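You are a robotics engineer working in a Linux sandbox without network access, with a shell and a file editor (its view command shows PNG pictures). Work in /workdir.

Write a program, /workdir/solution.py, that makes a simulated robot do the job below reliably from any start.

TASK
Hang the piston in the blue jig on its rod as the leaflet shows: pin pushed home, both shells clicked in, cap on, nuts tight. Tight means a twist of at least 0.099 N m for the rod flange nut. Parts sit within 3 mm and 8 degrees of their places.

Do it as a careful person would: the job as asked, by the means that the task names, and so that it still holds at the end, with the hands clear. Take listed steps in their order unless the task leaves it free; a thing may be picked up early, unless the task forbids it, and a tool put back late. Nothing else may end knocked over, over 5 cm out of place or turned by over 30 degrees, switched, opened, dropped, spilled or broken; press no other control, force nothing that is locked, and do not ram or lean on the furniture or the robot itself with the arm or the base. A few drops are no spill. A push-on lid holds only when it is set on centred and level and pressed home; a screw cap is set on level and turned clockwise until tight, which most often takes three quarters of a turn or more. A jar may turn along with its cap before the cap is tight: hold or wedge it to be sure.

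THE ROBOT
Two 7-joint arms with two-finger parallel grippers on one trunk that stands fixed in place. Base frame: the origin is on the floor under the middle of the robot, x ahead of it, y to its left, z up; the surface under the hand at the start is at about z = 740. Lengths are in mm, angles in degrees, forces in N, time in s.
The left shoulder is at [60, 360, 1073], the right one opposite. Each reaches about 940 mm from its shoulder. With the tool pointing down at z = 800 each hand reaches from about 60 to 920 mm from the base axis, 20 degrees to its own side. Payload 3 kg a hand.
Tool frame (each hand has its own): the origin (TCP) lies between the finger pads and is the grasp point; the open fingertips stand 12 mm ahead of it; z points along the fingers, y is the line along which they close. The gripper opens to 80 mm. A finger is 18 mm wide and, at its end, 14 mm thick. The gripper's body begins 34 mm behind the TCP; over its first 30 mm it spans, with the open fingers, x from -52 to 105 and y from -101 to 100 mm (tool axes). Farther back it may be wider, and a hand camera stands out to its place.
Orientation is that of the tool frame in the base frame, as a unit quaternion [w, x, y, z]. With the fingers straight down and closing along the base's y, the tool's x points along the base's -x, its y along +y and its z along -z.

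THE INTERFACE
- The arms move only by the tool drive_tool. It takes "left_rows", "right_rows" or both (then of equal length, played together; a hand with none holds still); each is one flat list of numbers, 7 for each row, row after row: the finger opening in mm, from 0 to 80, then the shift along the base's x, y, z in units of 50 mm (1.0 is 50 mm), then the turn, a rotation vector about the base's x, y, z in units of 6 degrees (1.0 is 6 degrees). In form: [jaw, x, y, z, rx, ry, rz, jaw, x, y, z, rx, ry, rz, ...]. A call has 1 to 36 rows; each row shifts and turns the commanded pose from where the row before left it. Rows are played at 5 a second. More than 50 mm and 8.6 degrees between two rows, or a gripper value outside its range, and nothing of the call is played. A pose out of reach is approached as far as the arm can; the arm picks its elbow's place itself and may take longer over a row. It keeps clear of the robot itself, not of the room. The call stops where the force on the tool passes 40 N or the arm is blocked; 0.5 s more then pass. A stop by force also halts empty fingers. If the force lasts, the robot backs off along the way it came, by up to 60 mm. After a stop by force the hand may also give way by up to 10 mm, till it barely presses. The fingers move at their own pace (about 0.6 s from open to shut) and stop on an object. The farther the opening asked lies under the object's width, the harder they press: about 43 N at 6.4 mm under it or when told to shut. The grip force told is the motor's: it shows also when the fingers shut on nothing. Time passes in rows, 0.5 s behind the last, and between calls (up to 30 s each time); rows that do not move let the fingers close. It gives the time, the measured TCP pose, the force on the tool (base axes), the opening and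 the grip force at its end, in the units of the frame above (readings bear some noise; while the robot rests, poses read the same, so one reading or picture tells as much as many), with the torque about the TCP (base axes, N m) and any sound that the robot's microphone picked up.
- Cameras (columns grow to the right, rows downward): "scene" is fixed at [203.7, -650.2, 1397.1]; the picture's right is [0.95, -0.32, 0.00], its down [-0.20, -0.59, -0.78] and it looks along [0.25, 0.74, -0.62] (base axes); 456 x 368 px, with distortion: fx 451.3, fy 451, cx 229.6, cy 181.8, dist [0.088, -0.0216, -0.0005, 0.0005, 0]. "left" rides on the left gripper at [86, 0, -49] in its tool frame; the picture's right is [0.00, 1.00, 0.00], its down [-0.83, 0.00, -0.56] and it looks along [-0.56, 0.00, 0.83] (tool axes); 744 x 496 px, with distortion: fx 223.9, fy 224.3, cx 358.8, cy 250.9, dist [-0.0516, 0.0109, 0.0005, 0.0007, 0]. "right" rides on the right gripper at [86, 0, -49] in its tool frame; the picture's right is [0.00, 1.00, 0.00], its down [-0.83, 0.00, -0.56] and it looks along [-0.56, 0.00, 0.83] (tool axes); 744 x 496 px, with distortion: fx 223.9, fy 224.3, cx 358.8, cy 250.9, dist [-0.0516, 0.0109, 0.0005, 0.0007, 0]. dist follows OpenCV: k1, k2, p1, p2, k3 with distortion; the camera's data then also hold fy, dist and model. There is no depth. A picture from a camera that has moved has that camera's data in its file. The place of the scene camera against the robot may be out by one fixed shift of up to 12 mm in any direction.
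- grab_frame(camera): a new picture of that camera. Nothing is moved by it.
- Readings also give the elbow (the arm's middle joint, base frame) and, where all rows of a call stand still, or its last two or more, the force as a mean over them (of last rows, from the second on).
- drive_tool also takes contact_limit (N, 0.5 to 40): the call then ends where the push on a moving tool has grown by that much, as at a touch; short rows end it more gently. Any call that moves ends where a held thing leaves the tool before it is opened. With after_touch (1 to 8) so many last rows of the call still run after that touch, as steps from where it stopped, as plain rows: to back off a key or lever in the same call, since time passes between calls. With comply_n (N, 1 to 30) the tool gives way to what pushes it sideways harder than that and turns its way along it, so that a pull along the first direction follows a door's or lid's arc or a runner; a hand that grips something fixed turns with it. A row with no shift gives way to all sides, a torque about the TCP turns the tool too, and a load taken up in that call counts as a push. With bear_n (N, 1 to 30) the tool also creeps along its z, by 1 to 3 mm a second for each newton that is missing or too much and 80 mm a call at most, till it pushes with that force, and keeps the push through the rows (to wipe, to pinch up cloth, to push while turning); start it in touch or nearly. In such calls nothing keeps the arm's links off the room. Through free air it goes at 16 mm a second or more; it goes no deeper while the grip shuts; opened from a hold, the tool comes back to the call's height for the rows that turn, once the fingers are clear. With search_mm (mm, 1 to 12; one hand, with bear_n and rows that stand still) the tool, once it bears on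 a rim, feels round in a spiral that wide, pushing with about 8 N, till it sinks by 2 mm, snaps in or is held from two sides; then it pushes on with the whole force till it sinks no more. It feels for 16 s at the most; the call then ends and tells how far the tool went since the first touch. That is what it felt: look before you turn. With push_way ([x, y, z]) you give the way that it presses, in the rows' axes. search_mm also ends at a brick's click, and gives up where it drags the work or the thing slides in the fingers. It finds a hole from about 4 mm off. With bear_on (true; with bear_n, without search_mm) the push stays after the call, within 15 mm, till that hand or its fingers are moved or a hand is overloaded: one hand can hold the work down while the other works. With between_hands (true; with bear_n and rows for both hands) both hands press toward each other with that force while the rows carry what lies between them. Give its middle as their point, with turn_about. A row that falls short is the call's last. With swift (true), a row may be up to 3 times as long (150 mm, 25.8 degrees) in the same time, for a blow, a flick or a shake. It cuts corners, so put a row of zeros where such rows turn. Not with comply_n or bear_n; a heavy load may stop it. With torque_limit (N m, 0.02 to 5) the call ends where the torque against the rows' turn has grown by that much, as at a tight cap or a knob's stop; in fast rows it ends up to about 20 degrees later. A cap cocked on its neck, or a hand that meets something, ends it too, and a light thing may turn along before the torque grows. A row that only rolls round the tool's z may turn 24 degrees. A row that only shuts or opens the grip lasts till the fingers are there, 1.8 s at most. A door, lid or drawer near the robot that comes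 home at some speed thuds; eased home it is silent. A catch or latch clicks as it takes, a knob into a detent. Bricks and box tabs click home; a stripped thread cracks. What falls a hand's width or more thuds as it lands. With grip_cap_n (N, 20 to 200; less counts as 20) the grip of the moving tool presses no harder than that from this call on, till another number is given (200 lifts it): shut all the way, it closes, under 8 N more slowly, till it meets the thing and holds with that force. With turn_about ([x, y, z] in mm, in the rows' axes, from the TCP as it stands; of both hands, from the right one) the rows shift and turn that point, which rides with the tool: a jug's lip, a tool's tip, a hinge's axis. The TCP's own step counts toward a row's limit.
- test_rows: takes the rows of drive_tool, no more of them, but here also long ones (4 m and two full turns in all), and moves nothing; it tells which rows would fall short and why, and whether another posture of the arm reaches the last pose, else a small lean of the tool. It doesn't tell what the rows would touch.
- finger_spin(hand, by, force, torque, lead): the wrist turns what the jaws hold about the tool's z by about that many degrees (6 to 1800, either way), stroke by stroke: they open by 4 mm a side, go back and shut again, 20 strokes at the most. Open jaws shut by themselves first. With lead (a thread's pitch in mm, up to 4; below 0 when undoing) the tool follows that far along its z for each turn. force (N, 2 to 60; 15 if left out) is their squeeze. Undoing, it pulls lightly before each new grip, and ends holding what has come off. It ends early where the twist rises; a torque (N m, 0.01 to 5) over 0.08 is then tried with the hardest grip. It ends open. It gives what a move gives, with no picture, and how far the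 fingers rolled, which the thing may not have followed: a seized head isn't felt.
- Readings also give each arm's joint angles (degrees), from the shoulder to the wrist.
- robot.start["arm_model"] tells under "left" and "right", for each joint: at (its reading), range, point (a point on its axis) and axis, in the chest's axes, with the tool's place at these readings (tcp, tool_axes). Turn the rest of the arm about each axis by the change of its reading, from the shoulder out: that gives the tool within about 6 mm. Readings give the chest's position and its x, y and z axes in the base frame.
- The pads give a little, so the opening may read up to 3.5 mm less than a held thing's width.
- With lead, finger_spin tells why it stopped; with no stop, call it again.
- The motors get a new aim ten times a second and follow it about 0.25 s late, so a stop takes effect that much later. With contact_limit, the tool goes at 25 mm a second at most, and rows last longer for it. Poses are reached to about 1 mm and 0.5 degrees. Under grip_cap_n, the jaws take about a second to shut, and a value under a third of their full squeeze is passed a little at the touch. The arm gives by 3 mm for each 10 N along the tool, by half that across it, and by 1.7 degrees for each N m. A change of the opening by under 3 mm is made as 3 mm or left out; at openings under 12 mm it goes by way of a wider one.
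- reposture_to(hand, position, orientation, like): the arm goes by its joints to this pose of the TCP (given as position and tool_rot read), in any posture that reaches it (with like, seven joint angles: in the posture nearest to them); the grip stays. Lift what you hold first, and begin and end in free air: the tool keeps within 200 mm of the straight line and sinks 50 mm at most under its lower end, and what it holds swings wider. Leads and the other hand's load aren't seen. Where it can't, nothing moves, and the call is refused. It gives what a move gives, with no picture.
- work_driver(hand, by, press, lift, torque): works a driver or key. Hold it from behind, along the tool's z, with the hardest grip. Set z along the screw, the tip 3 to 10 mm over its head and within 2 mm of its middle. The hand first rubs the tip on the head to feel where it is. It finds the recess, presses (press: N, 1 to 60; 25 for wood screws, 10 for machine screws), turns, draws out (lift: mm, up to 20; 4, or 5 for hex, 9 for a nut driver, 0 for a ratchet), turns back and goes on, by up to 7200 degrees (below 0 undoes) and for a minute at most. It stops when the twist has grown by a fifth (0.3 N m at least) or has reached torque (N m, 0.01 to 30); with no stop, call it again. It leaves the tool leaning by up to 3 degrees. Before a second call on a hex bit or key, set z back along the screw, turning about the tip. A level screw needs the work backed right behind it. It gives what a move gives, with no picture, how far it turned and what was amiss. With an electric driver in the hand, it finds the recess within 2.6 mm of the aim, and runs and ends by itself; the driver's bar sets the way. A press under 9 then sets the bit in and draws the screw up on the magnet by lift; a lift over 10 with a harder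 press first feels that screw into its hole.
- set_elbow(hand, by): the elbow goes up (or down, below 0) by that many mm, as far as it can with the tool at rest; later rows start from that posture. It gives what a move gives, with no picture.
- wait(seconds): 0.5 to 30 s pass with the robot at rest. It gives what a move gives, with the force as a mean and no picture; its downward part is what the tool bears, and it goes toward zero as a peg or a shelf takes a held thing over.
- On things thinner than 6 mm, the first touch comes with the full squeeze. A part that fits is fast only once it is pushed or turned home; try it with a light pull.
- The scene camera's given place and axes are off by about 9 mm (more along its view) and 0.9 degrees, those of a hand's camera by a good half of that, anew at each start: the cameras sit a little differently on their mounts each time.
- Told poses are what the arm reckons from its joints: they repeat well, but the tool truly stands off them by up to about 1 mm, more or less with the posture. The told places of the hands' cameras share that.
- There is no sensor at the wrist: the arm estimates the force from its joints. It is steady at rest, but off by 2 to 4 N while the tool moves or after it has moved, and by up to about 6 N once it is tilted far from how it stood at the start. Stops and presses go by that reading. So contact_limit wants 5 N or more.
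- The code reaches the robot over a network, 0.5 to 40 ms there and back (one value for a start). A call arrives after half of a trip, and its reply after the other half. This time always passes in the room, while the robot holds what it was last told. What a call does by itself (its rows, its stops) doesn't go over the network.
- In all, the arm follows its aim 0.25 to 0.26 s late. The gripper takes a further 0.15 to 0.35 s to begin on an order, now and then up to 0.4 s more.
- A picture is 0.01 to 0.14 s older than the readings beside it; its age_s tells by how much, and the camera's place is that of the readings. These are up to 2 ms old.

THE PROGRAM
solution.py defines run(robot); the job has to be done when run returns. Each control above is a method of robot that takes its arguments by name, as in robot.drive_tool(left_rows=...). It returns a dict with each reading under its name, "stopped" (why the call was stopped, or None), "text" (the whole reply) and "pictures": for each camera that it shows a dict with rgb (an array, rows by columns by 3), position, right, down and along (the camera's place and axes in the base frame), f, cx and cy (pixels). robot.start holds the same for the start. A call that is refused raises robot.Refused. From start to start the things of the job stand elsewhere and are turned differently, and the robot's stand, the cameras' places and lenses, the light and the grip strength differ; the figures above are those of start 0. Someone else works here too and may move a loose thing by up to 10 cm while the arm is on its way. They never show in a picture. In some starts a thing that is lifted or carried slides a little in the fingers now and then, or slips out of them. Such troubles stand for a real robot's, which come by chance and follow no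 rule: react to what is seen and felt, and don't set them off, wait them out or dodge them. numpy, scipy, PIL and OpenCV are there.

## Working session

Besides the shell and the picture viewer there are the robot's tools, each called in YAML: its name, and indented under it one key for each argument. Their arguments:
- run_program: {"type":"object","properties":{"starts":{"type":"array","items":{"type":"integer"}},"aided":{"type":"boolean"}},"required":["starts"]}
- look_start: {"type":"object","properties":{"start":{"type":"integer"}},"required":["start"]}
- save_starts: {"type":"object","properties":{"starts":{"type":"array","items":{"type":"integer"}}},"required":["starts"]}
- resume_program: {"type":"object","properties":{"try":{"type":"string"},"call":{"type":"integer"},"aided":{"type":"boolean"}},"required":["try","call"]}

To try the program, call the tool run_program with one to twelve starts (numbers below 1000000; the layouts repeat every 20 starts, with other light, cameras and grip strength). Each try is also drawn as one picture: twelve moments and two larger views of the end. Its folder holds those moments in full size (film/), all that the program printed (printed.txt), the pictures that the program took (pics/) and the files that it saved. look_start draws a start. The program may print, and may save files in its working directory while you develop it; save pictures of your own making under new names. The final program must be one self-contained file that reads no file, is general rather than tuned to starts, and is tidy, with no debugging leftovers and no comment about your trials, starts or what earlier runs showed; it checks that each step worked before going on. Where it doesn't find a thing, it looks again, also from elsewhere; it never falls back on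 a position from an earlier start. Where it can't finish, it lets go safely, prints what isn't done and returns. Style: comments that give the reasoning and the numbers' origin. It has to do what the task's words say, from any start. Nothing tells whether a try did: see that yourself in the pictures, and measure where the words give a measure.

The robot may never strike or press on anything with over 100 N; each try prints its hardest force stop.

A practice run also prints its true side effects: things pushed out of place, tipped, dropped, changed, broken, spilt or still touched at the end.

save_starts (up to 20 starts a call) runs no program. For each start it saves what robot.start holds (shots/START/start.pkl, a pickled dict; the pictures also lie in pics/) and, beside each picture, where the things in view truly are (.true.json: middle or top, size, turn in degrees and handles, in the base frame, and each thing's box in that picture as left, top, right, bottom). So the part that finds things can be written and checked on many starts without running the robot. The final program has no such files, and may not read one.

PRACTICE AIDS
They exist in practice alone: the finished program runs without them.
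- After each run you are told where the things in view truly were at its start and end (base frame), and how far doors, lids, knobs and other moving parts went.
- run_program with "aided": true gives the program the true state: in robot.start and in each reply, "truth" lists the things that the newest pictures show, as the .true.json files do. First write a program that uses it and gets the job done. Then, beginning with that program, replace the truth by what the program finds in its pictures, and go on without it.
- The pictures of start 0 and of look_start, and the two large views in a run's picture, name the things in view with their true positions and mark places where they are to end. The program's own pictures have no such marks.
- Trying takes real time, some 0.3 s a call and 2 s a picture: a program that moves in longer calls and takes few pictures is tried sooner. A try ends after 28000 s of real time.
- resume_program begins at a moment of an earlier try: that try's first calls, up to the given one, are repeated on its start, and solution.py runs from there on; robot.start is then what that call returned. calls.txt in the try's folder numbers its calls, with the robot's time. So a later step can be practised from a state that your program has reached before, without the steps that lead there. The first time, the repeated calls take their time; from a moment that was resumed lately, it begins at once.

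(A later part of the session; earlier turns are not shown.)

```bash
cd /workdir; cat > dev/lib0.py <<'E'
import numpy as np, cv2, pickle, json
from scipy.spatial.transform import Rotation as Rot
def q2R(q): return Rot.from_quat([q[1],q[2],q[3],q[0]]).as_matrix()
def R2q(R):
    q=Rot.from_matrix(R).as_quat(); return [float(q[3]),float(q[0]),float(q[1]),float(q[2])]
def rv(axis,deg): 
    a=np.array(axis,float); return Rot.from_rotvec(a/np.linalg.norm(a)*np.radians(deg)).as_matrix()
Rx=lambda d: rv([1,0,0],d)
Ry=lambda d: rv([0,1,0],d)
Rz=lambda d: rv([0,0,1],d)
DOWN=np.diag([-1.,1,-1])
CAM=np.array([86.,0,-49]); CAM_ALONG=np.array([-0.5635,0,0.8261])
class Bot:
    def __init__(s,robot):
        s.r=robot; s.last=robot.start; s.jaw={h:robot.start[h+'_width'] for h in('left','right')}
    def pose(s,h): return np.array(s.last[h+'_position'],float), q2R(s.last[h+'_tool_rot'])
    def rows(s,h,p,R,jaw,step,turn,p0=None,R0=None):
        if p0 is None: p0,R0=s.pose(h)
        d=np.array(p,float)-p0; w=np.degrees(Rot.from_matrix(R@R0.T).as_rotvec())
        n=max(1,int(np.ceil(max(np.linalg.norm(d)/step,np.linalg.norm(w)/turn))))
        return [[jaw,*(d/n/50),*(w/n/6)] for _ in range(n)]
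    def play(s,h,rows,**kw):
        for i in range(0,len(rows),36):
            s.last=s.r.drive_tool(**{h+'_rows':[float(x) for r in rows[i:i+36] for x in r]},**kw)
            if s.last['stopped']: print('STOP',s.last['stopped']); break
        return s.last
    def move(s,h,p=None,R=None,jaw=None,step=40,turn=8,**kw):
        p0,R0=s.pose(h)
        if p is None:p=p0
        if R is None:R=R0
        if jaw is not None: s.jaw[h]=jaw
        s.play(h,s.rows(h,p,R,s.jaw[h],step,turn),**kw)
        p1,R1=s.pose(h)
        print(h,'at',p1.round(1),'err',(p1-p).round(1),'rot %.1f'%np.degrees(Rot.from_matrix(R1@R.T).magnitude()),'F',s.last[h+'_wrist_force'],'w',s.last[h+'_width'],'J',s.last[h+'_joint angles'],'t',s.last['time'])
        return s.last
    def look(s,h,target,R,dist):
        p=np.array(target,float)-R@(CAM+CAM_ALONG*dist)
        s.move(h,p,R)
        return s.r.grab_frame(camera=h)
E
cat > dev/e1.py <<'E'
def run(robot):
    b=Bot(robot)
    print(robot.start.keys()); print(robot.start.get('truth'))
    b.move('right',[450,-300,1050])
    # leaflet
    r=b.look('left',[790,110,880],Ry(-20)@DOWN,260)
    print(r.keys(), r['text'])
    b.look('left',[790,20,880],Ry(-20)@DOWN,260)
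    print(b.last['text']); print(b.last.keys(), b.last.get('pictures',{}).keys())
    for y in (150,50,-50,-130):
        b.look('left',[815+(y-22)*-0.14,y,935],Ry(-20)@DOWN,175)
    for y in (-130,-50,50,150):
        b.look('left',[755+(y-22)*-0.14,y,830],Ry(-20)@DOWN,175)
E
cat dev/lib0.py dev/e1.py > solution.py
```

```text
(no output)
```

run_program:
  starts: [0]
  aided: true

```text
start 0: the program ran to its end; ended at 16 s after 21 calls; force stops 0; side effects: none; picture: runs/002_start0/film.png
truly, at the start (base frame, mm): short connecting rod middle [406.0, 174.0, 751.0], turned -149.0 degrees; short wrist pin middle [614.0, -113.0, 757.0], turned -96.0 degrees; rod cap middle [593.0, 78.0, 754.0], turned -42.0 degrees; copper bearing shell middle [570.0, -300.0, 749.0], turned 143.0 degrees; silver bearing shell middle [342.0, 44.0, 749.0], turned 119.0 degrees; rod flange nut middle [326.0, -141.0, 746.0], turned -169.0 degrees; rod flange nut middle [453.0, -159.0, 746.0], turned -152.0 degrees; shell board middle [610.0, -153.0, 751.0], turned 174.0 degrees; leaflet middle [798.0, 22.0, 873.0], turned -82.0 degrees; new piston middle [500.0, 0.0, 779.0], turned -180.0 degrees; scrap tray middle [530.0, -430.0, 755.0], turned -90.0 degrees
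truly, at the end (base frame, mm): short connecting rod middle [406.0, 174.0, 751.0], turned -149.0 degrees; short wrist pin middle [614.0, -113.0, 757.0], turned -96.0 degrees; rod cap middle [593.0, 78.0, 754.0], turned -42.0 degrees; copper bearing shell middle [570.0, -300.0, 749.0], turned 143.0 degrees; silver bearing shell middle [342.0, 44.0, 749.0], turned 119.0 degrees; rod flange nut middle [326.0, -141.0, 746.0], turned -169.0 degrees; rod flange nut middle [453.0, -159.0, 746.0], turned -152.0 degrees; leaflet middle [798.0, 22.0, 873.0], turned -82.0 degrees; new piston middle [500.0, 0.0, 779.0], turned -180.0 degrees; scrap tray middle [530.0, -430.0, 755.0], turned -90.0 degrees; shell board middle [610.0, -153.0, 751.0], turned 174.0 degrees; wear plate middle [350.0, -545.0, 743.0], turned -90.0 degrees
, 'text', 'taken', 'truth', 'pictures']) taken
left at [ 676.7   19.6 1016.1] err [ 0.3 -0.4  1. ] rot 0.4 F [-1.2, 0.6, -0.4] w 80.0 J [19.6, 22.6, 11.9, 101.6, -22.7, 40.5, 45.0] t 4.9
time: 4.9
left_position: [676.7, 19.6, 1016.1]
left_tool_rot: [0.175, 0.003, 0.985, 0.0]
left_wrist_force: [-1.2, 0.6, -0.4]
left_ft_torque: [-0.29, -0.33, 0.1]
left_width: 80.0
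left_grasp_force: 0.0
left_joint angles: [19.6, 22.6, 11.9, 101.6, -22.7, 40.5, 45.0]
left_elbow: [239.1, 278.1, 1334.0]
right_position: [450.0, -299.7, 1049.7]
right_tool_rot: [0.0, 0.0, 1.0, 0.0]
right_wrist_force: [-0.3, -0.9, -1.6]
right_ft_torque: [0.0, -0.05, 0.03]
right_width: 80.0
right_grasp_force: 0.1
right_joint angles: [9.2, -25.5, -0.4, 148.1, -0.2, 57.4, 9.0]
right_elbow: [-1.1, -369.9, 1394.0]
left joints allow a turn about the tool's z of: [270.0, -80.0]
chest position: [-0.0, -0.1, 1073.0]
chest axes: [[1.0, -0.0001, -0.0001], [0.0001, 1.0, 0.0001], [0.0001, -0.0001, 1.0]]
dict_keys(['stopped', 'text', 'time', 'left_position', 'left_tool_rot', 'left_wrist_force', 'left_ft_torque', 'left_width', 'left_grasp_force', 'left_joint angles', 'left_elbow', 'right_position', 'right_tool_rot', 'right_wrist_force', 'right_ft_torque', 'right_width', 'right_grasp_force', 'right_joint angles', 'right_elbow', "left joints allow a turn about the tool's z of", 'chest position', 'chest axes', 'truth', 'pictures']) dict_keys([])
left at [ 753.2  150.2 1020.7] err [0.7 0.2 0.2] rot 0.2 F [-0.5, 0.0, 0.9] w 80.0 J [8.2, 24.9, 10.6, 98.1, -16.3, 39.0, 28.1] t 6.3
left at [ 766.1   50.9 1019.9] err [-0.4  0.9 -0.6] rot 0.5 F [0.4, 0.6, 0.5] w 80.0 J [17.3, 34.3, 9.9, 82.6, -19.4, 46.9, 36.1] t 7.5
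left at [ 780.8  -49.5 1020.2] err [ 0.3  0.5 -0.3] rot 0.1 F [-0.4, 0.1, 1.1] w 80.0 J [26.3, 49.2, 9.2, 57.2, -20.5, 58.0, 39.8] t 9.4
left at [ 784.8  -90.5 1020.5] err [-6.9 39.5  0. ] rot 0.2 F [-0.2, 0.3, -0.5] w 80.0 J [32.2, 66.2, 7.0, 26.5, -18.3, 71.3, 37.4] t 10.7
left at [ 732.  -131.   915.7] err [ 0.3 -1.   0.2] rot 0.2 F [-0.5, 0.6, -0.1] w 80.0 J [34.6, 56.8, 5.9, 58.4, -21.9, 50.6, 49.0] t 12.9
left at [719.8 -49.8 913.7] err [-0.7  0.2 -1.8] rot 0.4 F [-1.0, 0.9, 1.8] w 80.0 J [29.2, 43.3, 5.2, 82.8, -23.0, 39.3, 48.1] t 14.1
left at [707.4  49.4 916.5] err [ 0.9 -0.6  1. ] rot 0.2 F [-0.4, 0.6, 0.8] w 80.0 J [21.8, 32.5, 4.8, 101.4, -22.4, 29.7, 43.3] t 15.3
left at [691.4 149.8 915.8] err [-1.1 -0.2  0.3] rot 0.3 F [0.1, -0.1, 1.3] w 80.0 J [13.5, 24.8, 4.7, 115.1, -20.7, 22.3, 35.4] t 16.4
```

```bash
cd /workdir; ls runs/002_start0 runs/002_start0/pics; cat runs/002_start0/calls.txt | cut -c1-200; head -c 2500 runs/002_start0/printed.txt; python3 - <<'E'
import cv2,glob,numpy as np
fs=sorted(glob.glob('runs/002_start0/pics/*left.png'))
print(fs)
ims=[cv2.imread(f)[::-1,::-1] for f in fs]
cv2.imwrite('dev/v.png',cv2.resize(ims[2][80:440,60:680],None,fx=2.5,fy=2.5,interpolation=cv2.INTER_CUBIC))
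E
```

```text
runs/002_start0:
calls.txt
film
film.png
pics
printed.txt
solution.py

runs/002_start0/pics:
000_left.json
000_left.png
000_right.json
000_right.png
000_scene.json
000_scene.png
003_left.json
003_left.png
005_left.json
005_left.png
008_left.json
008_left.png
010_left.json
010_left.png
012_left.json
012_left.png
014_left.json
014_left.png
017_left.json
017_left.png
019_left.json
019_left.png
021_left.json
021_left.png
023_left.json
023_left.png
1 1.9 s drive_tool
2 3.6 s drive_tool
3 3.7 s grab_frame
4 4.9 s drive_tool
5 5.0 s grab_frame
6 6.3 s drive_tool
7 6.3 s grab_frame
8 7.5 s drive_tool
9 7.5 s grab_frame
10 9.4 s drive_tool
11 9.4 s grab_frame
12 10.7 s drive_tool
13 10.7 s grab_frame
14 12.9 s drive_tool
15 12.9 s grab_frame
16 14.1 s drive_tool
17 14.1 s grab_frame
18 15.3 s drive_tool
19 15.3 s grab_frame
20 16.4 s drive_tool
21 16.5 s grab_frame
dict_keys(['stopped', 'text', 'time', 'left_position', 'left_tool_rot', 'left_wrist_force', 'left_ft_torque', 'left_width', 'left_grasp_force', 'left_joint angles', 'left_elbow', 'right_position', 'right_tool_rot', 'right_wrist_force', 'right_ft_torque', 'right_width', 'right_grasp_force', 'right_joint angles', 'right_elbow', 'chest position', 'chest axes', 'truth', 'pictures', 'arm_model'])
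[{'name': 'short connecting rod', 'centre': [406.0, 174.0, 751.0], 'size': [22.0, 77.0, 164.0], 'yaw': -149.0, 'tilt': 90, 'foot_top_z': [740.0, 762.0]}, {'name': 'short wrist pin', 'centre': [614.0, -113.0, 757.0], 'size': [18.0, 18.0, 56.0], 'yaw': -96.0, 'tilt': 90, 'foot_top_z': [748.0, 766.0]}, {'name': 'rod cap', 'centre': [593.0, 78.0, 754.0], 'size': [22.0, 77.0, 28.0], 'yaw': -42.0, 'tilt': 0, 'foot_top_z': [740.0, 768.0]}, {'name': 'copper bearing shell', 'centre': [570.0, -300.0, 749.0], 'size': [18.0, 45.0, 22.0], 'yaw': 143.0, 'tilt': 90, 'foot_top_z': [740.0, 758.0]}, {'name': 'silver bearing shell', 'centre': [342.0, 44.0, 749.0], 'size': [18.0, 45.0, 22.0], 'yaw': 119.0, 'tilt': 90, 'foot_top_z': [740.0, 758.0]}, {'name': 'rod flange nut', 'centre': [326.0, -141.0, 746.0], 'size': [13.0, 15.0, 12.0], 'yaw': -169.0, 'tilt': 0, 'foot_top_z': [740.0, 752.0]}, {'name': 'rod flange nut', 'centre': [453.0, -159.0, 746.0], 'size': [13.0, 15.0, 12.0], 'yaw': -152.0, 'tilt': 0, 'foot_top_z': [740.0, 752.0]}, {'name': 'shell board', 'centre': [610.0, -153.0, 751.0], 'size': [80.0, 150.0, 22.0], 'yaw': 174.0, 'tilt': 0, 'foot_top_z': [740.0, 762.0]}, {'name': 'leaflet', 'centre': [798.0, 22.0, 873.0], 'size': [420.0, 193.0, 265.0], 'yaw': -82.0, 'tilt': 0, 'foot_top_z': [740.0, 1005.0]}, {'name': 'new piston', 'centre': [500.0, 0.0, 779.0], 'size': [72.0, 72.0, 54.0], 'yaw': -180.0, 'tilt': 0, 'foot_top_z': [752.0, 806.0]}, {'name': 'scrap tray', 'centre': [530.0, -430.0, 755.0], 'size': [120.0, 110.0, 30.0], 'yaw': -90.0, 'tilt': 0, 'foot_top_z': [740.0, 770.0]}]
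right at [ 449.8 -299.2 1049.8] err [-0.2  0.8 -0.2] rot 0.3 F [-0.4, -1.2, -0.1] w 80.0 J [9.2, -25.5, -0.4, 148.1, -0.2, 57.3, 9.0] t 1.9
left at [ 676.2  110.3 1014.6] err [-0.2  0.3 -0.5] rot 0.3 F [-0.5, 1.1, 1.6] w 80.0 J [12.0, 15.9, 11.5, 112.1, -18.5, 35.3, 36.3] t 3.6
dict_keys(['stopped', 'text', 'taken', 'truth', 'pictures']) taken
left at [ 676.7   19.6 1016.1] err [ 0.3 -0.4  1. ] rot 0.4 F [-1.2, 0.6, -0.4] w 80.0 J [19.6, 22.6, 11.9, 101.6, -22.7, 40.5, 45.0] t 4.9
time: 4.9
left_position['runs/002_start0/pics/000_left.png', 'runs/002_start0/pics/003_left.png', 'runs/002_start0/pics/005_left.png', 'runs/002_start0/pics/008_left.png', 'runs/002_start0/pics/010_left.png', 'runs/002_start0/pics/012_left.png', 'runs/002_start0/pics/014_left.png', 'runs/002_start0/pics/017_left.png', 'runs/002_start0/pics/019_left.png', 'runs/002_start0/pics/021_left.png', 'runs/002_start0/pics/023_left.png']
```

View /workdir/dev/v.png

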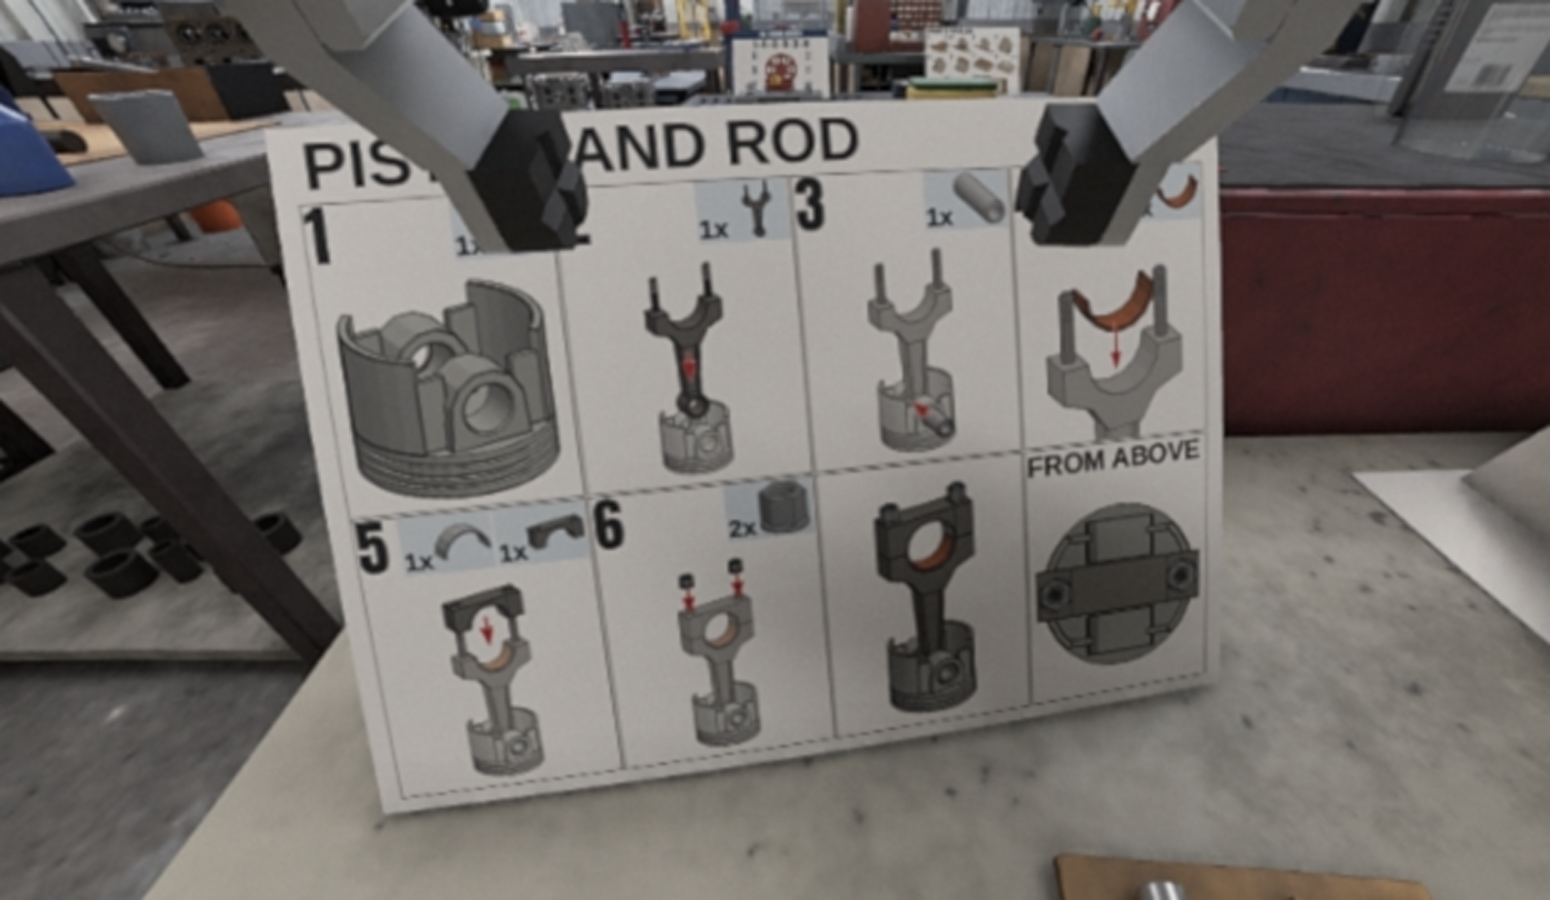

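```bash
cd /workdir; python3 - <<'E'
import cv2,glob,numpy as np
g=lambda n: cv2.imread(f'runs/002_start0/pics/{n:03d}_left.png')[::-1,::-1]
a=g(10)[150:420,150:640]; b=g(21)[130:400,150:640]
cv2.imwrite('dev/v.png',cv2.resize(np.vstack([a,b]),None,fx=2.6,fy=2.6,interpolation=cv2.INTER_CUBIC))
E
```

```text
(no output)
```

View /workdir/dev/v.png

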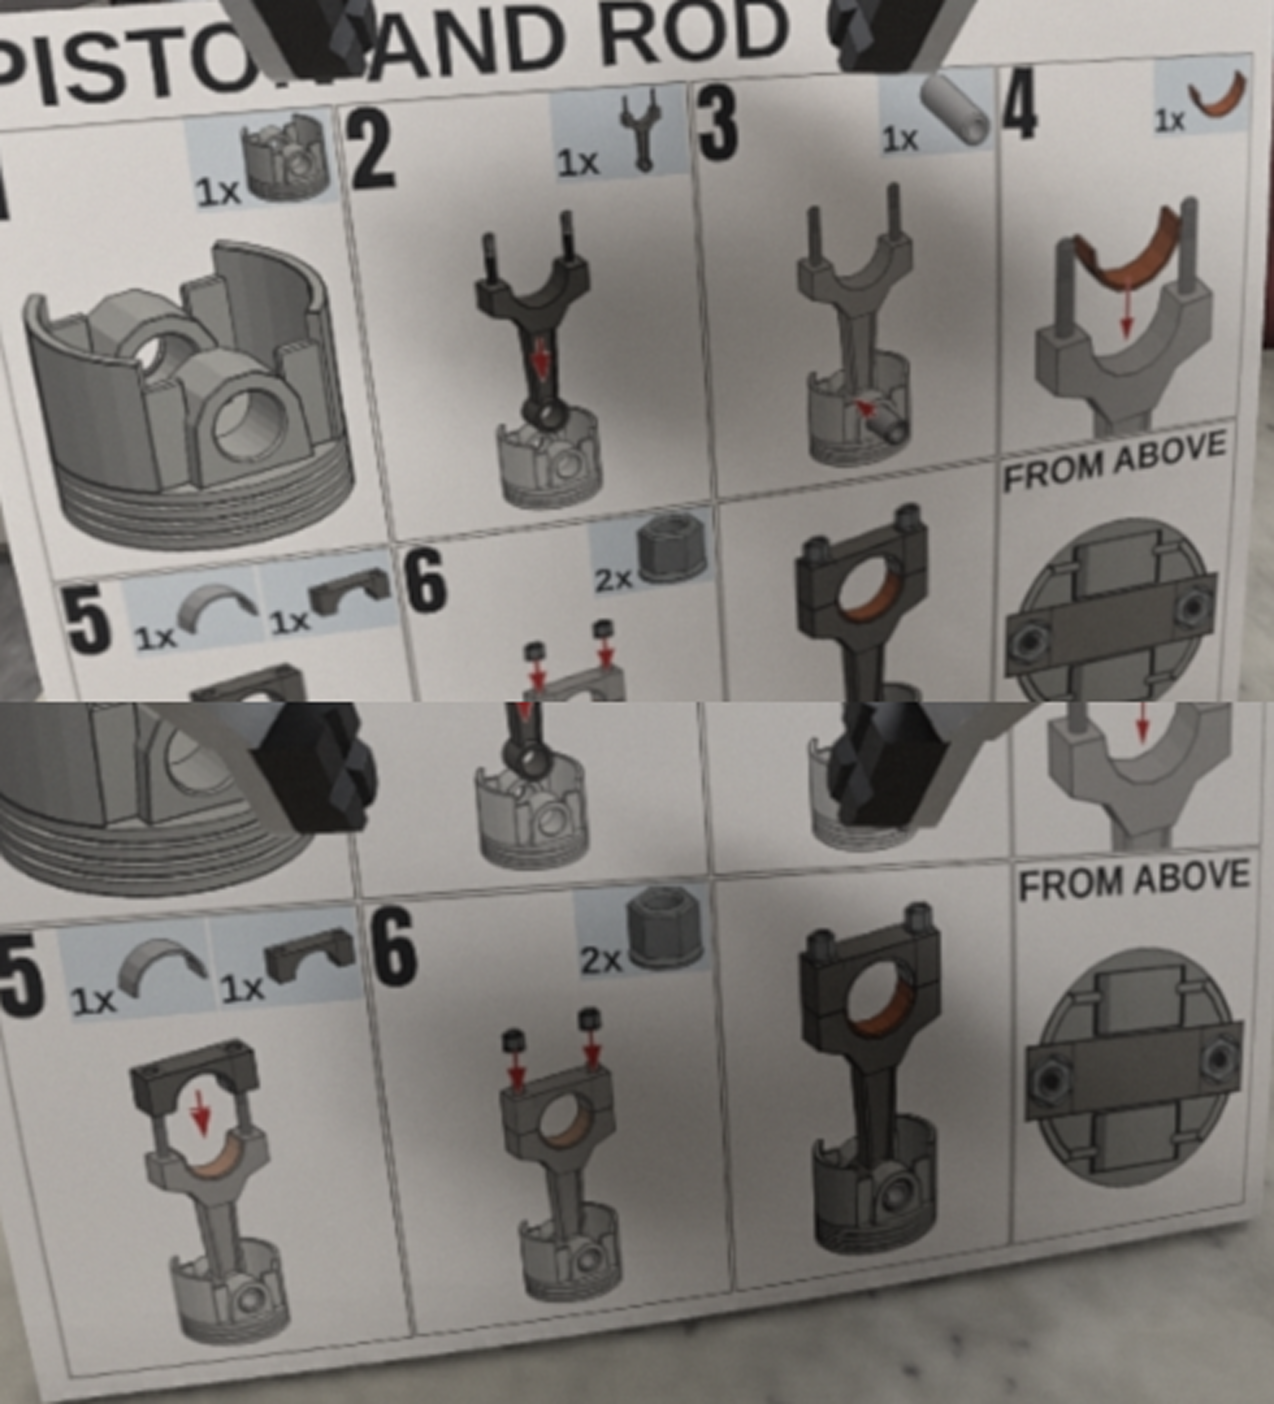

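```bash
cd /workdir; cat > dev/e2.py <<'E'
def run(robot):
    b=Bot(robot)
    b.move('right',[450,-350,1050])
    V=Ry(34.3)@DOWN
    def L(name,h,t,R,d):
        r=b.look(h,t,R,d)
        p=r['pictures'][h]
        pickle.dump(p,open(name+'.pkl','wb'))
    L('top','left',[480,0,740],V,350)
    L('jig_top','left',[500,0,740],V,290)
    L('rod','left',[406,174,751],V,135)
    L('rod_b','left',[406,174,751],DOWN,150)
    L('ag','left',[342,44,749],V,130)
    L('ag_b','left',[342,44,749],DOWN,140)
    L('jig_front','left',[500,0,800],DOWN,260)
    L('jig_front2','left',[500,0,790],Ry(-15)@DOWN,190)
    L('jig_front3','left',[500,0,790],Ry(-35)@DOWN,180)
    b.move('left',[350,150,1000],DOWN)
    L('jig_side','left',[500,0,820],Rz(-60)@Ry(-25)@DOWN,250)
    b.move('left',[450,350,1050],DOWN)
    L('nut','right',[453,-159,746],V,125)
    L('nut_b','right',[453,-159,746],DOWN,130)
    L('nut_c','right',[453,-159,746],Ry(-25)@DOWN,130)
    L('pin','right',[614,-140,757],V,135)
    L('pin_b','right',[614,-140,757],DOWN,150)
    L('pin_c','right',[614,-140,757],Ry(-25)@DOWN,150)
    L('cu','right',[570,-300,749],V,130)
    L('cu_b','right',[570,-300,749],Ry(-15)@DOWN,130)
    b.move('right',[450,-350,1050],DOWN)
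    b.move('left',[550,200,1000],DOWN)
    L('cap','left',[600,150,754],V,150)
    L('cap_b','left',[593,78,754],Rz(-80)@DOWN,170)
E
cat dev/lib0.py dev/e2.py > solution.py
```

```text
(no output)
```

run_program:
  starts: [0]
  aided: true

```text
start 0: the program ran to its end; ended at 48 s after 45 calls; force stops 4, the hardest at 55 N; side effects: none; picture: runs/003_start0/film.png
truly, at the start (base frame, mm): short connecting rod middle [406.0, 174.0, 751.0], turned -149.0 degrees; short wrist pin middle [614.0, -113.0, 757.0], turned -96.0 degrees; rod cap middle [593.0, 78.0, 754.0], turned -42.0 degrees; copper bearing shell middle [570.0, -300.0, 749.0], turned 143.0 degrees; silver bearing shell middle [342.0, 44.0, 749.0], turned 119.0 degrees; rod flange nut middle [326.0, -141.0, 746.0], turned -169.0 degrees; rod flange nut middle [453.0, -159.0, 746.0], turned -152.0 degrees; shell board middle [610.0, -153.0, 751.0], turned 174.0 degrees; leaflet middle [798.0, 22.0, 873.0], turned -82.0 degrees; new piston middle [500.0, 0.0, 779.0], turned -180.0 degrees; scrap tray middle [530.0, -430.0, 755.0], turned -90.0 degrees
truly, at the end (base frame, mm): short connecting rod middle [406.0, 174.0, 751.0], turned -149.0 degrees; short wrist pin middle [614.0, -113.0, 757.0], turned -96.0 degrees; rod cap middle [593.0, 78.0, 754.0], turned -42.0 degrees; copper bearing shell middle [570.0, -300.0, 749.0], turned 143.0 degrees; silver bearing shell middle [342.0, 44.0, 749.0], turned 119.0 degrees; rod flange nut middle [326.0, -141.0, 746.0], turned -169.0 degrees; rod flange nut middle [453.0, -159.0, 746.0], turned -152.0 degrees; new piston middle [500.0, 0.0, 779.0], turned -180.0 degrees; leaflet middle [798.0, 22.0, 873.0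], turned -82.0 degrees; shell board middle [610.0, -153.0, 751.0], turned 174.0 degrees; scrap tray middle [530.0, -430.0, 755.0], turned -90.0 degrees; wear plate middle [350.0, -545.0, 743.0], turned -90.0 degrees
0e-01  9.646e+02] err [-0.1 -0.6 -1.2] rot 0.7 F [0.4, 0.1, 0.0] w 80.0 J [24.8, 4.4, 18.9, 130.3, -2.6, 46.2, 45.8] t 11.1
left at [450.8  -1.  889.8] err [-0.9 -1.   1. ] rot 0.3 F [-0.8, -0.2, 0.3] w 80.0 J [29.8, 11.9, 12.4, 136.9, -32.7, 23.3, 70.6] t 12.0
left at [430.6   1.5 862. ] err [ 0.4  1.5 -0.8] rot 0.2 F [-0.3, 1.1, 1.1] w 80.0 J [114.0, 33.7, -65.0, 146.5, -20.9, -2.7, 79.6] t 15.3
left at [350.2 149.7 999.8] err [ 0.2 -0.3 -0.2] rot 0.3 F [-0.5, -0.9, 1.6] w 80.0 J [162.9, 44.8, -126.9, 155.6, 40.0, 61.9, 4.7] t 17.8
left at [442.6 101.1 940. ] err [0.8 0.4 0.4] rot 0.6 F [-0.9, 0.7, 1.0] w 80.0 J [142.5, 21.1, -104.0, 150.7, 74.8, 28.5, -84.3] t 20.1
left at [ 449.3  349.5 1049.3] err [-0.7 -0.5 -0.7] rot 0.4 F [-0.8, 0.1, 0.4] w 80.0 J [121.7, 45.8, -126.2, 146.3, 38.4, 69.9, -29.7] t 23.2
right at [ 496.6 -158.5  781.3] err [ 0.2  0.5 -0.8] rot 0.4 F [-1.6, -0.9, -0.4] w 80.0 J [15.1, 34.8, 5.9, 114.2, 8.9, 64.1, 14.6] t 25.6
right at [ 465.6 -159.6  804.4] err [-0.1 -0.6  0. ] rot 0.5 F [0.5, -1.7, -0.6] w 80.0 J [24.7, 16.6, 1.4, 145.9, -0.4, 17.2, 26.4] t 27.3
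right at [ 439.8 -159.4  805.2] err [-0.1 -0.4  0.9] rot 0.3 F [0.1, 0.7, -0.3] w 80.0 J [80.2, 26.9, -47.7, 159.3, -13.1, -18.6, 52.5] t 28.9
right at [ 658.  -139.2  802.9] err [ 0.6  0.8 -0.2] rot 0.3 F [-2.0, -1.6, -1.8] w 80.0 J [12.7, 58.0, 7.1, 66.8, 4.0, 88.1, 16.7] t 31.2
right at [ 614.8 -140.4  830.9] err [-0.7 -0.4 -1. ] rot 0.3 F [-0.3, -1.6, -0.4] w 80.0 J [17.9, 29.0, 3.6, 117.0, -2.7, 34.0, 23.6] t 32.9
right at [ 584.6 -140.5  826.4] err [ 0.9 -0.5  0.9] rot 0.2 F [0.4, -1.4, 0.3] w 80.0 J [47.7, 27.9, -26.5, 135.5, -23.2, -3.8, 49.8] t 34.5
right at [ 612.7 -299.8  790.8] err [-0.7  0.2  0.7] rot 0.4 F [-1.9, -0.6, -1.5] w 80.0 J [-0.8, 44.8, 7.2, 93.3, -2.0, 76.3, 6.5] t 36.6
right at [ 567.4 -299.6  808.4] err [ 0.2  0.4 -0.3] rot 0.2 F [0.0, 0.0, 0.0] w 80.0 J [8.9, 21.9, -3.9, 142.9, -13.5, 0.2, 19.1] t 38.7
right at [ 449.5 -350.1 1048.9] err [-0.5 -0.1 -1.1] rot 0.3 F [0.1, -1.1, -0.4] w 80.0 J [-1.7, -26.5, 3.0, 149.0, 1.8, 57.4, -0.1] t 40.7
left at [ 549.4  200.9 1001.2] err [-0.6  0.9  1.2] rot 0.4 F [-1.3, 0.0, 0.3] w 80.0 J [105.6, 36.0, -93.8, 127.8, 41.2, 62.1, -11.0] t 43.0
left at [642.9 150.2 814.5] err [-0.5  0.2 -0.6] rot 0.4 F [-1.6, -1.0, 1.0] w 80.0 J [47.2, 65.1, -48.1, 71.7, 46.2, 98.2, -4.6] t 44.8
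left at [592.2  87.  845.6] err [ 0.9 -0.6  0.2] rot 0.3 F [-1.3, -0.9, 0.6] w 80.0 J [73.3, 39.9, -48.1, 114.1, 42.1, 45.3, -79.5] t 48.4
```

```bash
cd /workdir; head -20 runs/003_start0/printed.txt | cut -c1-250; ls runs/003_start0; cat > dev/show.py <<'E'
import sys,pickle,cv2,numpy as np
# usage: show.py dir scale x0,x1,y0,y1 cols names...
d=sys.argv[1]; sc=float(sys.argv[2]); x0,x1,y0,y1=map(int,sys.argv[3].split(',')); cols=int(sys.argv[4])
ims=[]
for n in sys.argv[5:]:
    if n.endswith('.png'): im=cv2.imread(f'{d}/{n}')
    else: im=pickle.load(open(f'{d}/{n}.pkl','rb'))['rgb'][:,:,::-1]
    im=cv2.resize(np.ascontiguousarray(im[y0:y1,x0:x1][::-1,::-1]),None,fx=sc,fy=sc,interpolation=cv2.INTER_CUBIC)
    cv2.putText(im,n,(4,16),0,0.5,(0,255,255),1); ims.append(im)
while len(ims)%cols: ims.append(ims[0]*0)
cv2.imwrite('/workdir/dev/v.png',np.vstack([np.hstack(ims[i:i+cols]) for i in range(0,len(ims),cols)]))
E
python3 dev/show.py runs/003_start0 2 180,540,100,420 2 jig_top jig_front2 jig_front3 jig_side
```

```text
right at [ 449.7 -350.2 1050.5] err [-0.3 -0.2  0.5] rot 0.2 F [-0.3, -0.2, 0.2] w 80.0 J [5.6, -26.5, -4.0, 148.8, -2.1, 57.6, 3.1] t 2.1
left at [5.2330e+02 2.0000e-01 1.0009e+03] err [-0.1  0.2 -0.2] rot 0.3 F [-1.9, -2.6, 0.0] w 80.0 J [17.7, 30.1, 17.6, 87.2, 10.2, 92.8, 33.2] t 4.2
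left at [ 5.437e+02 -2.000e-01  9.416e+02] err [ 0.3 -0.2  0.5] rot 0.4 F [-2.0, -0.9, 0.2] w 80.0 J [18.1, 36.6, 16.6, 85.5, 8.9, 87.9, 31.2] t 5.2
STOP stopped in row 5 (left hand): the force on the tool passed its limit at 43 N (the readings are from after the stop); the commanded pose is now the measured one
left at [499.5  79.9 873.6] err [ 50.1 -94.1  76.5] rot 1.7 F [-0.1, -7.2, -0.1] w 80.0 J [13.3, 28.4, 15.0, 109.5, 9.6, 72.3, 23.4] t 6.7
STOP stopped in row 2 (left hand): the force on the tool passed its limit at 40 N (the readings are from after the stop); the commanded pose is now the measured one
left at [497.6  79.7 873.1] err [ 90.1 -94.3  47.2] rot 29.6 F [0.5, -7.3, -2.8] w 80.0 J [13.7, 26.0, 15.1, 113.0, 9.4, 67.6, 23.7] t 7.7
STOP stopped in row 3 (left hand): the force on the tool passed its limit at 55 N (the readings are from after the stop); the commanded pose is now the measured one
left at [484.3  76.7 863.2] err [98.9 32.7 73.1] rot 6.2 F [-1.2, -1.1, 0.7] w 80.0 J [13.5, 25.1, 15.6, 116.6, 11.5, 63.8, 23.7] t 8.7
STOP stopped in row 3 (left hand): the force on the tool passed its limit at 40 N (the readings are from after the stop); the commanded pose is now the measured one
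left at [475.   74.9 865.7] err [125.9  30.9  50. ] rot 24.4 F [-0.9, 0.1, 1.2] w 80.0 J [14.3, 21.0, 15.9, 122.5, 11.7, 56.7, 24.6] t 9.7
left at [ 4.394e+02 -6.000e-01  9.646e+02] err [-0.1 -0.6 -1.2] rot 0.7 F [0.4, 0.1, 0.0] w 80.0 J [24.8, 4.4, 18.9, 130.3, -2.6, 46.2, 45.8] t 11.1
left at [450.8  -1.  889.8] err [-0.9 -1.   1. ] rot 0.3 F [-0.8, -0.2, 0.3] w 80.0 J [29.8, 11.9, 12.4, 136.9, -32.7, 23.3, 70.6] t 12.0
left at [430.6   1.5 862. ] err [ 0.4  1.5 -0.8] rot 0.2 F [-0.3, 1.1, 1.1] w 80.0 J [114.0, 33.7, -65.0, 146.5, -20.9, -2.7, 79.6] t 15.3
left at [350.2 149.7 999.8] err [ 0.2 -0.3 -0.2] rot 0.3 F [-0.5, -0.9, 1.6] w 80.0 J [162.9, 44.8, -126.9, 155.6, 40.0, 61.9, 4.7] t 17.8
left at [442.6 101.1 940. ] err [0.8 0.4 0.4] rot 0.6 F [-0.9, 0.7, 1.0] w 80.0 J [142.5, 21.1, -104.0, 150.7, 74.8, 28.5, -84.3] t 20.1
left at [ 449.3  349.5 1049.3] err [-0.7 -0.5 -0.7] rot 0.4 F [-0.8, 0.1, 0.4] w 80.0 J [121.7, 45.8, -126.2, 146.3, 38.4, 69.9, -29.7] t 23.2
right at [ 496.6 -158.5  781.3] err [ 0.2  0.5 -0.8] rot 0.4 F [-1.6, -0.9, -0.4] w 80.0 J [15.1, 34.8, 5.9, 114.2, 8.9, 64.1, 14.6] t 25.6
right at [ 465.6 -159.6  804.4] err [-0.1 -0.6  0. ] rot 0.5 F [0.5, -1.7, -0.6] w 80.0 J [24.7, 16.6, 1.4, 145.9, -0.4, 17.2, 26.4] t 27.3
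right at [ 439.8 -159.4  805.2] err [-0.1 -0.4  0.9] rot 0.3 F [0.1, 0.7, -0.3] w 80.0 J [80.2, 26.9, -47.7, 159.3, -13.1, -18.6, 52.5] t 28.9
ag.pkl
ag_b.pkl
calls.txt
cap.pkl
cap_b.pkl
cu.pkl
cu_b.pkl
film
film.png
jig_front.pkl
jig_front2.pkl
jig_front3.pkl
jig_side.pkl
jig_top.pkl
nut.pkl
nut_b.pkl
nut_c.pkl
pics
pin.pkl
pin_b.pkl
pin_c.pkl
printed.txt
rod.pkl
rod_b.pkl
solution.py
top.pkl
```

View /workdir/dev/v.png

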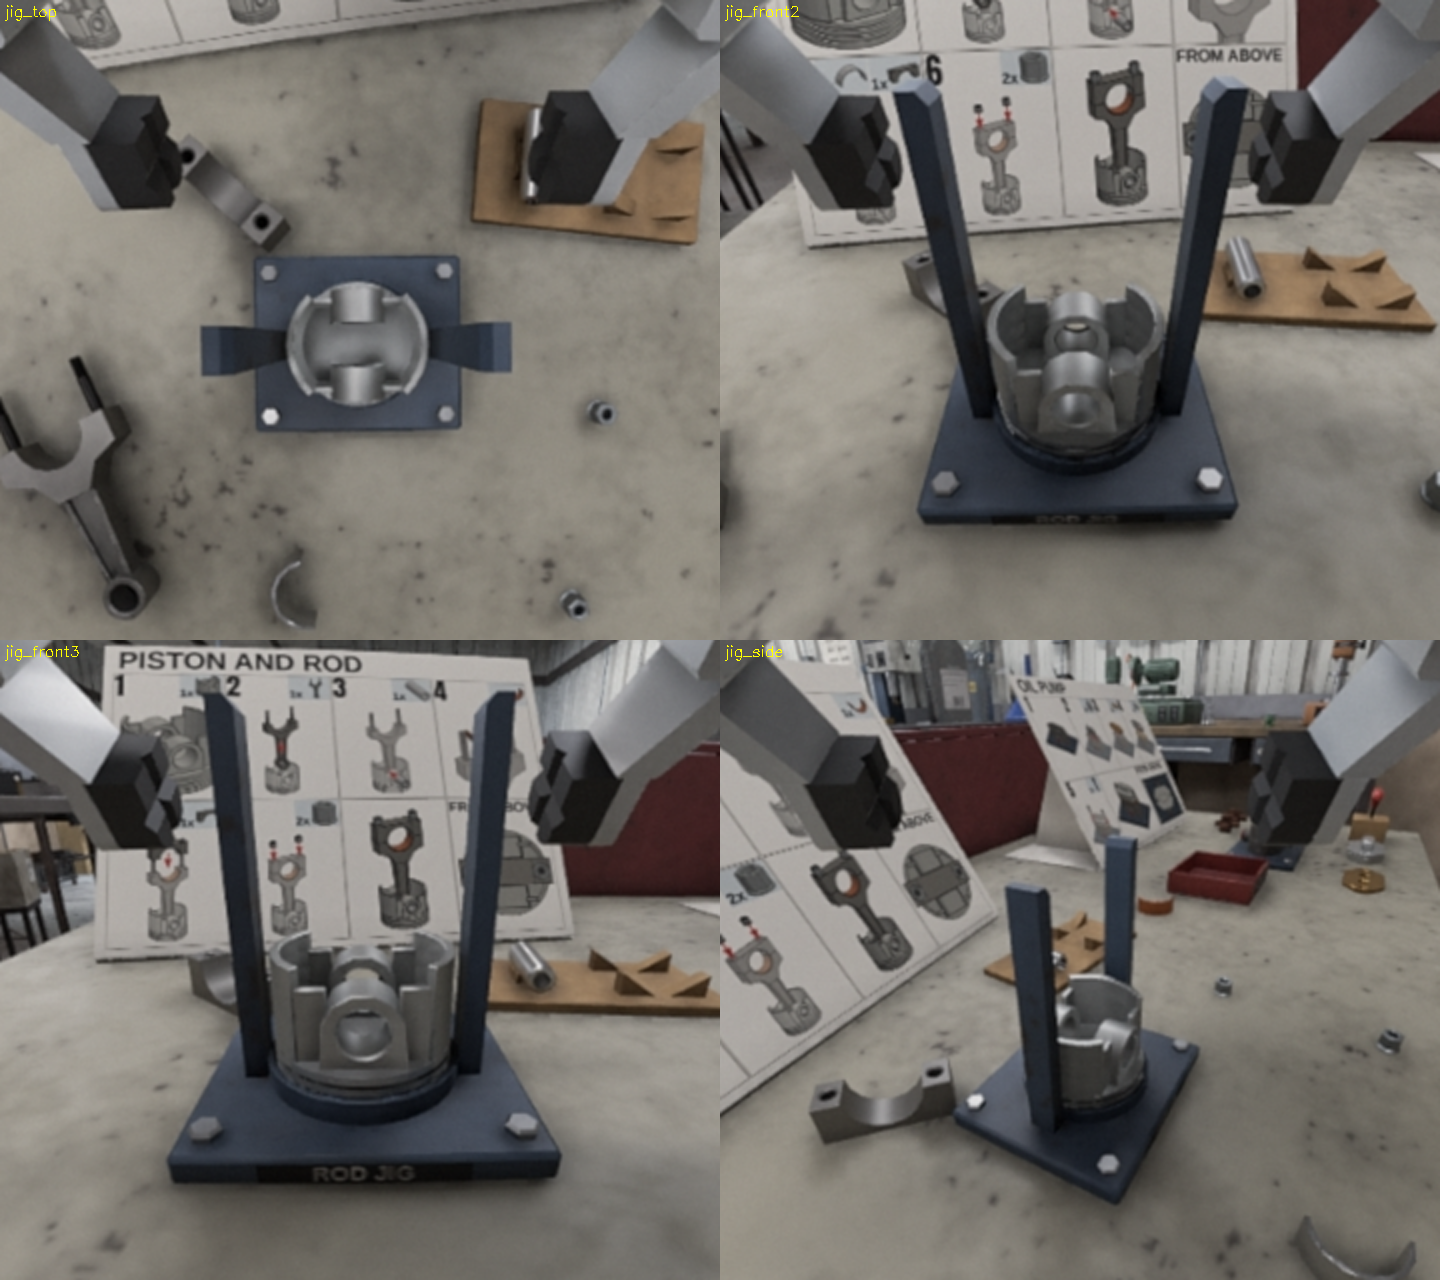

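```bash
cd /workdir; python3 dev/show.py runs/003_start0 2.2 230,490,150,340 3 nut nut_b nut_c pin pin_b pin_c cu cu_b cap_b
```

```text
(no output)
```

View /workdir/dev/v.png

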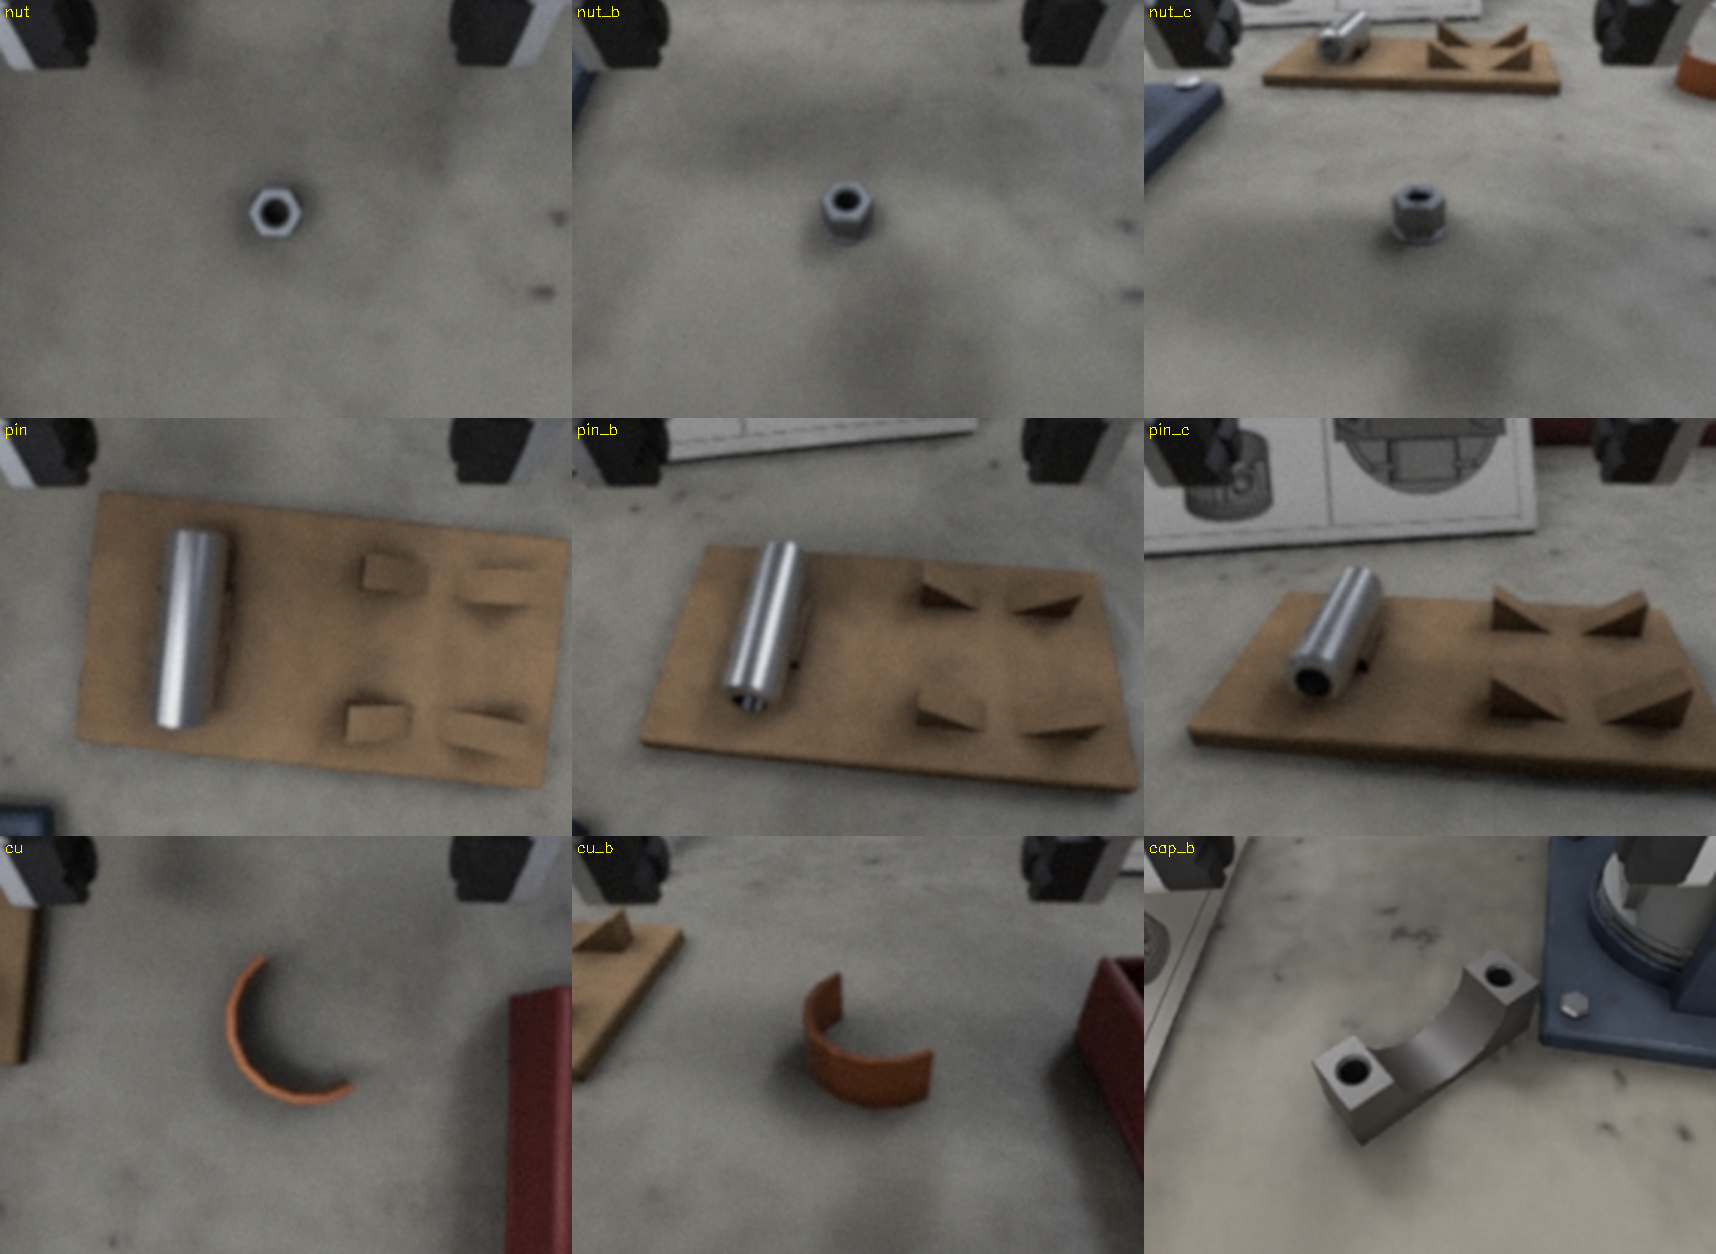

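```bash
cd /workdir; cat > dev/e3.py <<'E'
def run(robot):
    b=Bot(robot)
    V=Ry(34.3)@DOWN
    def S(name,h):
        r=robot.grab_frame(camera=h); p=r['pictures'][h]
        p['poses']={k:b.last[k] for k in b.last if k.endswith(('position','tool_rot','width'))}; p['hand']=h
        pickle.dump(p,open(name+'.pkl','wb'))
    def L(name,h,t,R,d):
        b.move(h,np.array(t,float)-R@(CAM+CAM_ALONG*d),R); S(name,h)
    b.move('right',[450,-350,1050])
    L('rod','left',[406,174,751],V,140)
    L('rod_a','left',[440,195,751],V,130)
    L('rod_b','left',[406,174,751],DOWN,150)
    L('rod_c','left',[406,174,751],Rz(-40)@DOWN,150)
    b.move('left',[450,250,950],DOWN)
    L('cap','left',[593,78,754],Rz(-45)@V,235)
    b.move('left',[500,200,1000],DOWN)
    L('cap_b','left',[593,78,754],Rz(-70)@DOWN,170)
    b.move('left',[500,200,1000],DOWN)
    L('j0','left',[500,0,750],V,290)
    L('j1','left',[500,0,750],Rz(-80)@V,290)
    L('j2','left',[500,0,800],Rz(-80)@DOWN,250)
    L('j3','left',[500,0,800],Rz(-140)@DOWN,250)
    L('j4','left',[500,0,800],Rz(-170)@Ry(10)@DOWN,220)
    L('j5','left',[500,0,800],Rz(-100)@Ry(10)@DOWN,250)
    L('j6','left',[500,0,800],DOWN,250)
    L('j7','left',[500,0,790],Ry(-15)@DOWN,190)
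    b.move('left',[380,50,1000],DOWN)
    L('ag','left',[342,44,749],V,130)
    L('ag_b','left',[342,44,749],DOWN,140)
    # grippers
    b.move('left',[450,250,1050],DOWN)
    b.move('right',[500,-100,1100],DOWN,jaw=20)
    L('g0','left',[500,-100,1130],Rz(-90)@Ry(-55.7)@DOWN,240)
    b.move('right',[500,-100,1100],Rz(90)@DOWN,jaw=20)
    L('g1','left',[500,-100,1110],Rz(-90)@Ry(-55.7)@DOWN,170)
    b.move('right',[500,-100,1100],Rz(90)@DOWN,jaw=0)
    b.move('right',jaw=0)
    S('g2','left'); S('g2r','right')
    b.move('right',[500,-100,1100],Rz(50)@DOWN,jaw=50)
    L('g3','left',[500,-100,1100],Rz(-90)@Ry(-55.7)@DOWN,170)
E
cat dev/lib0.py dev/e3.py > solution.py
```

```text
(no output)
```

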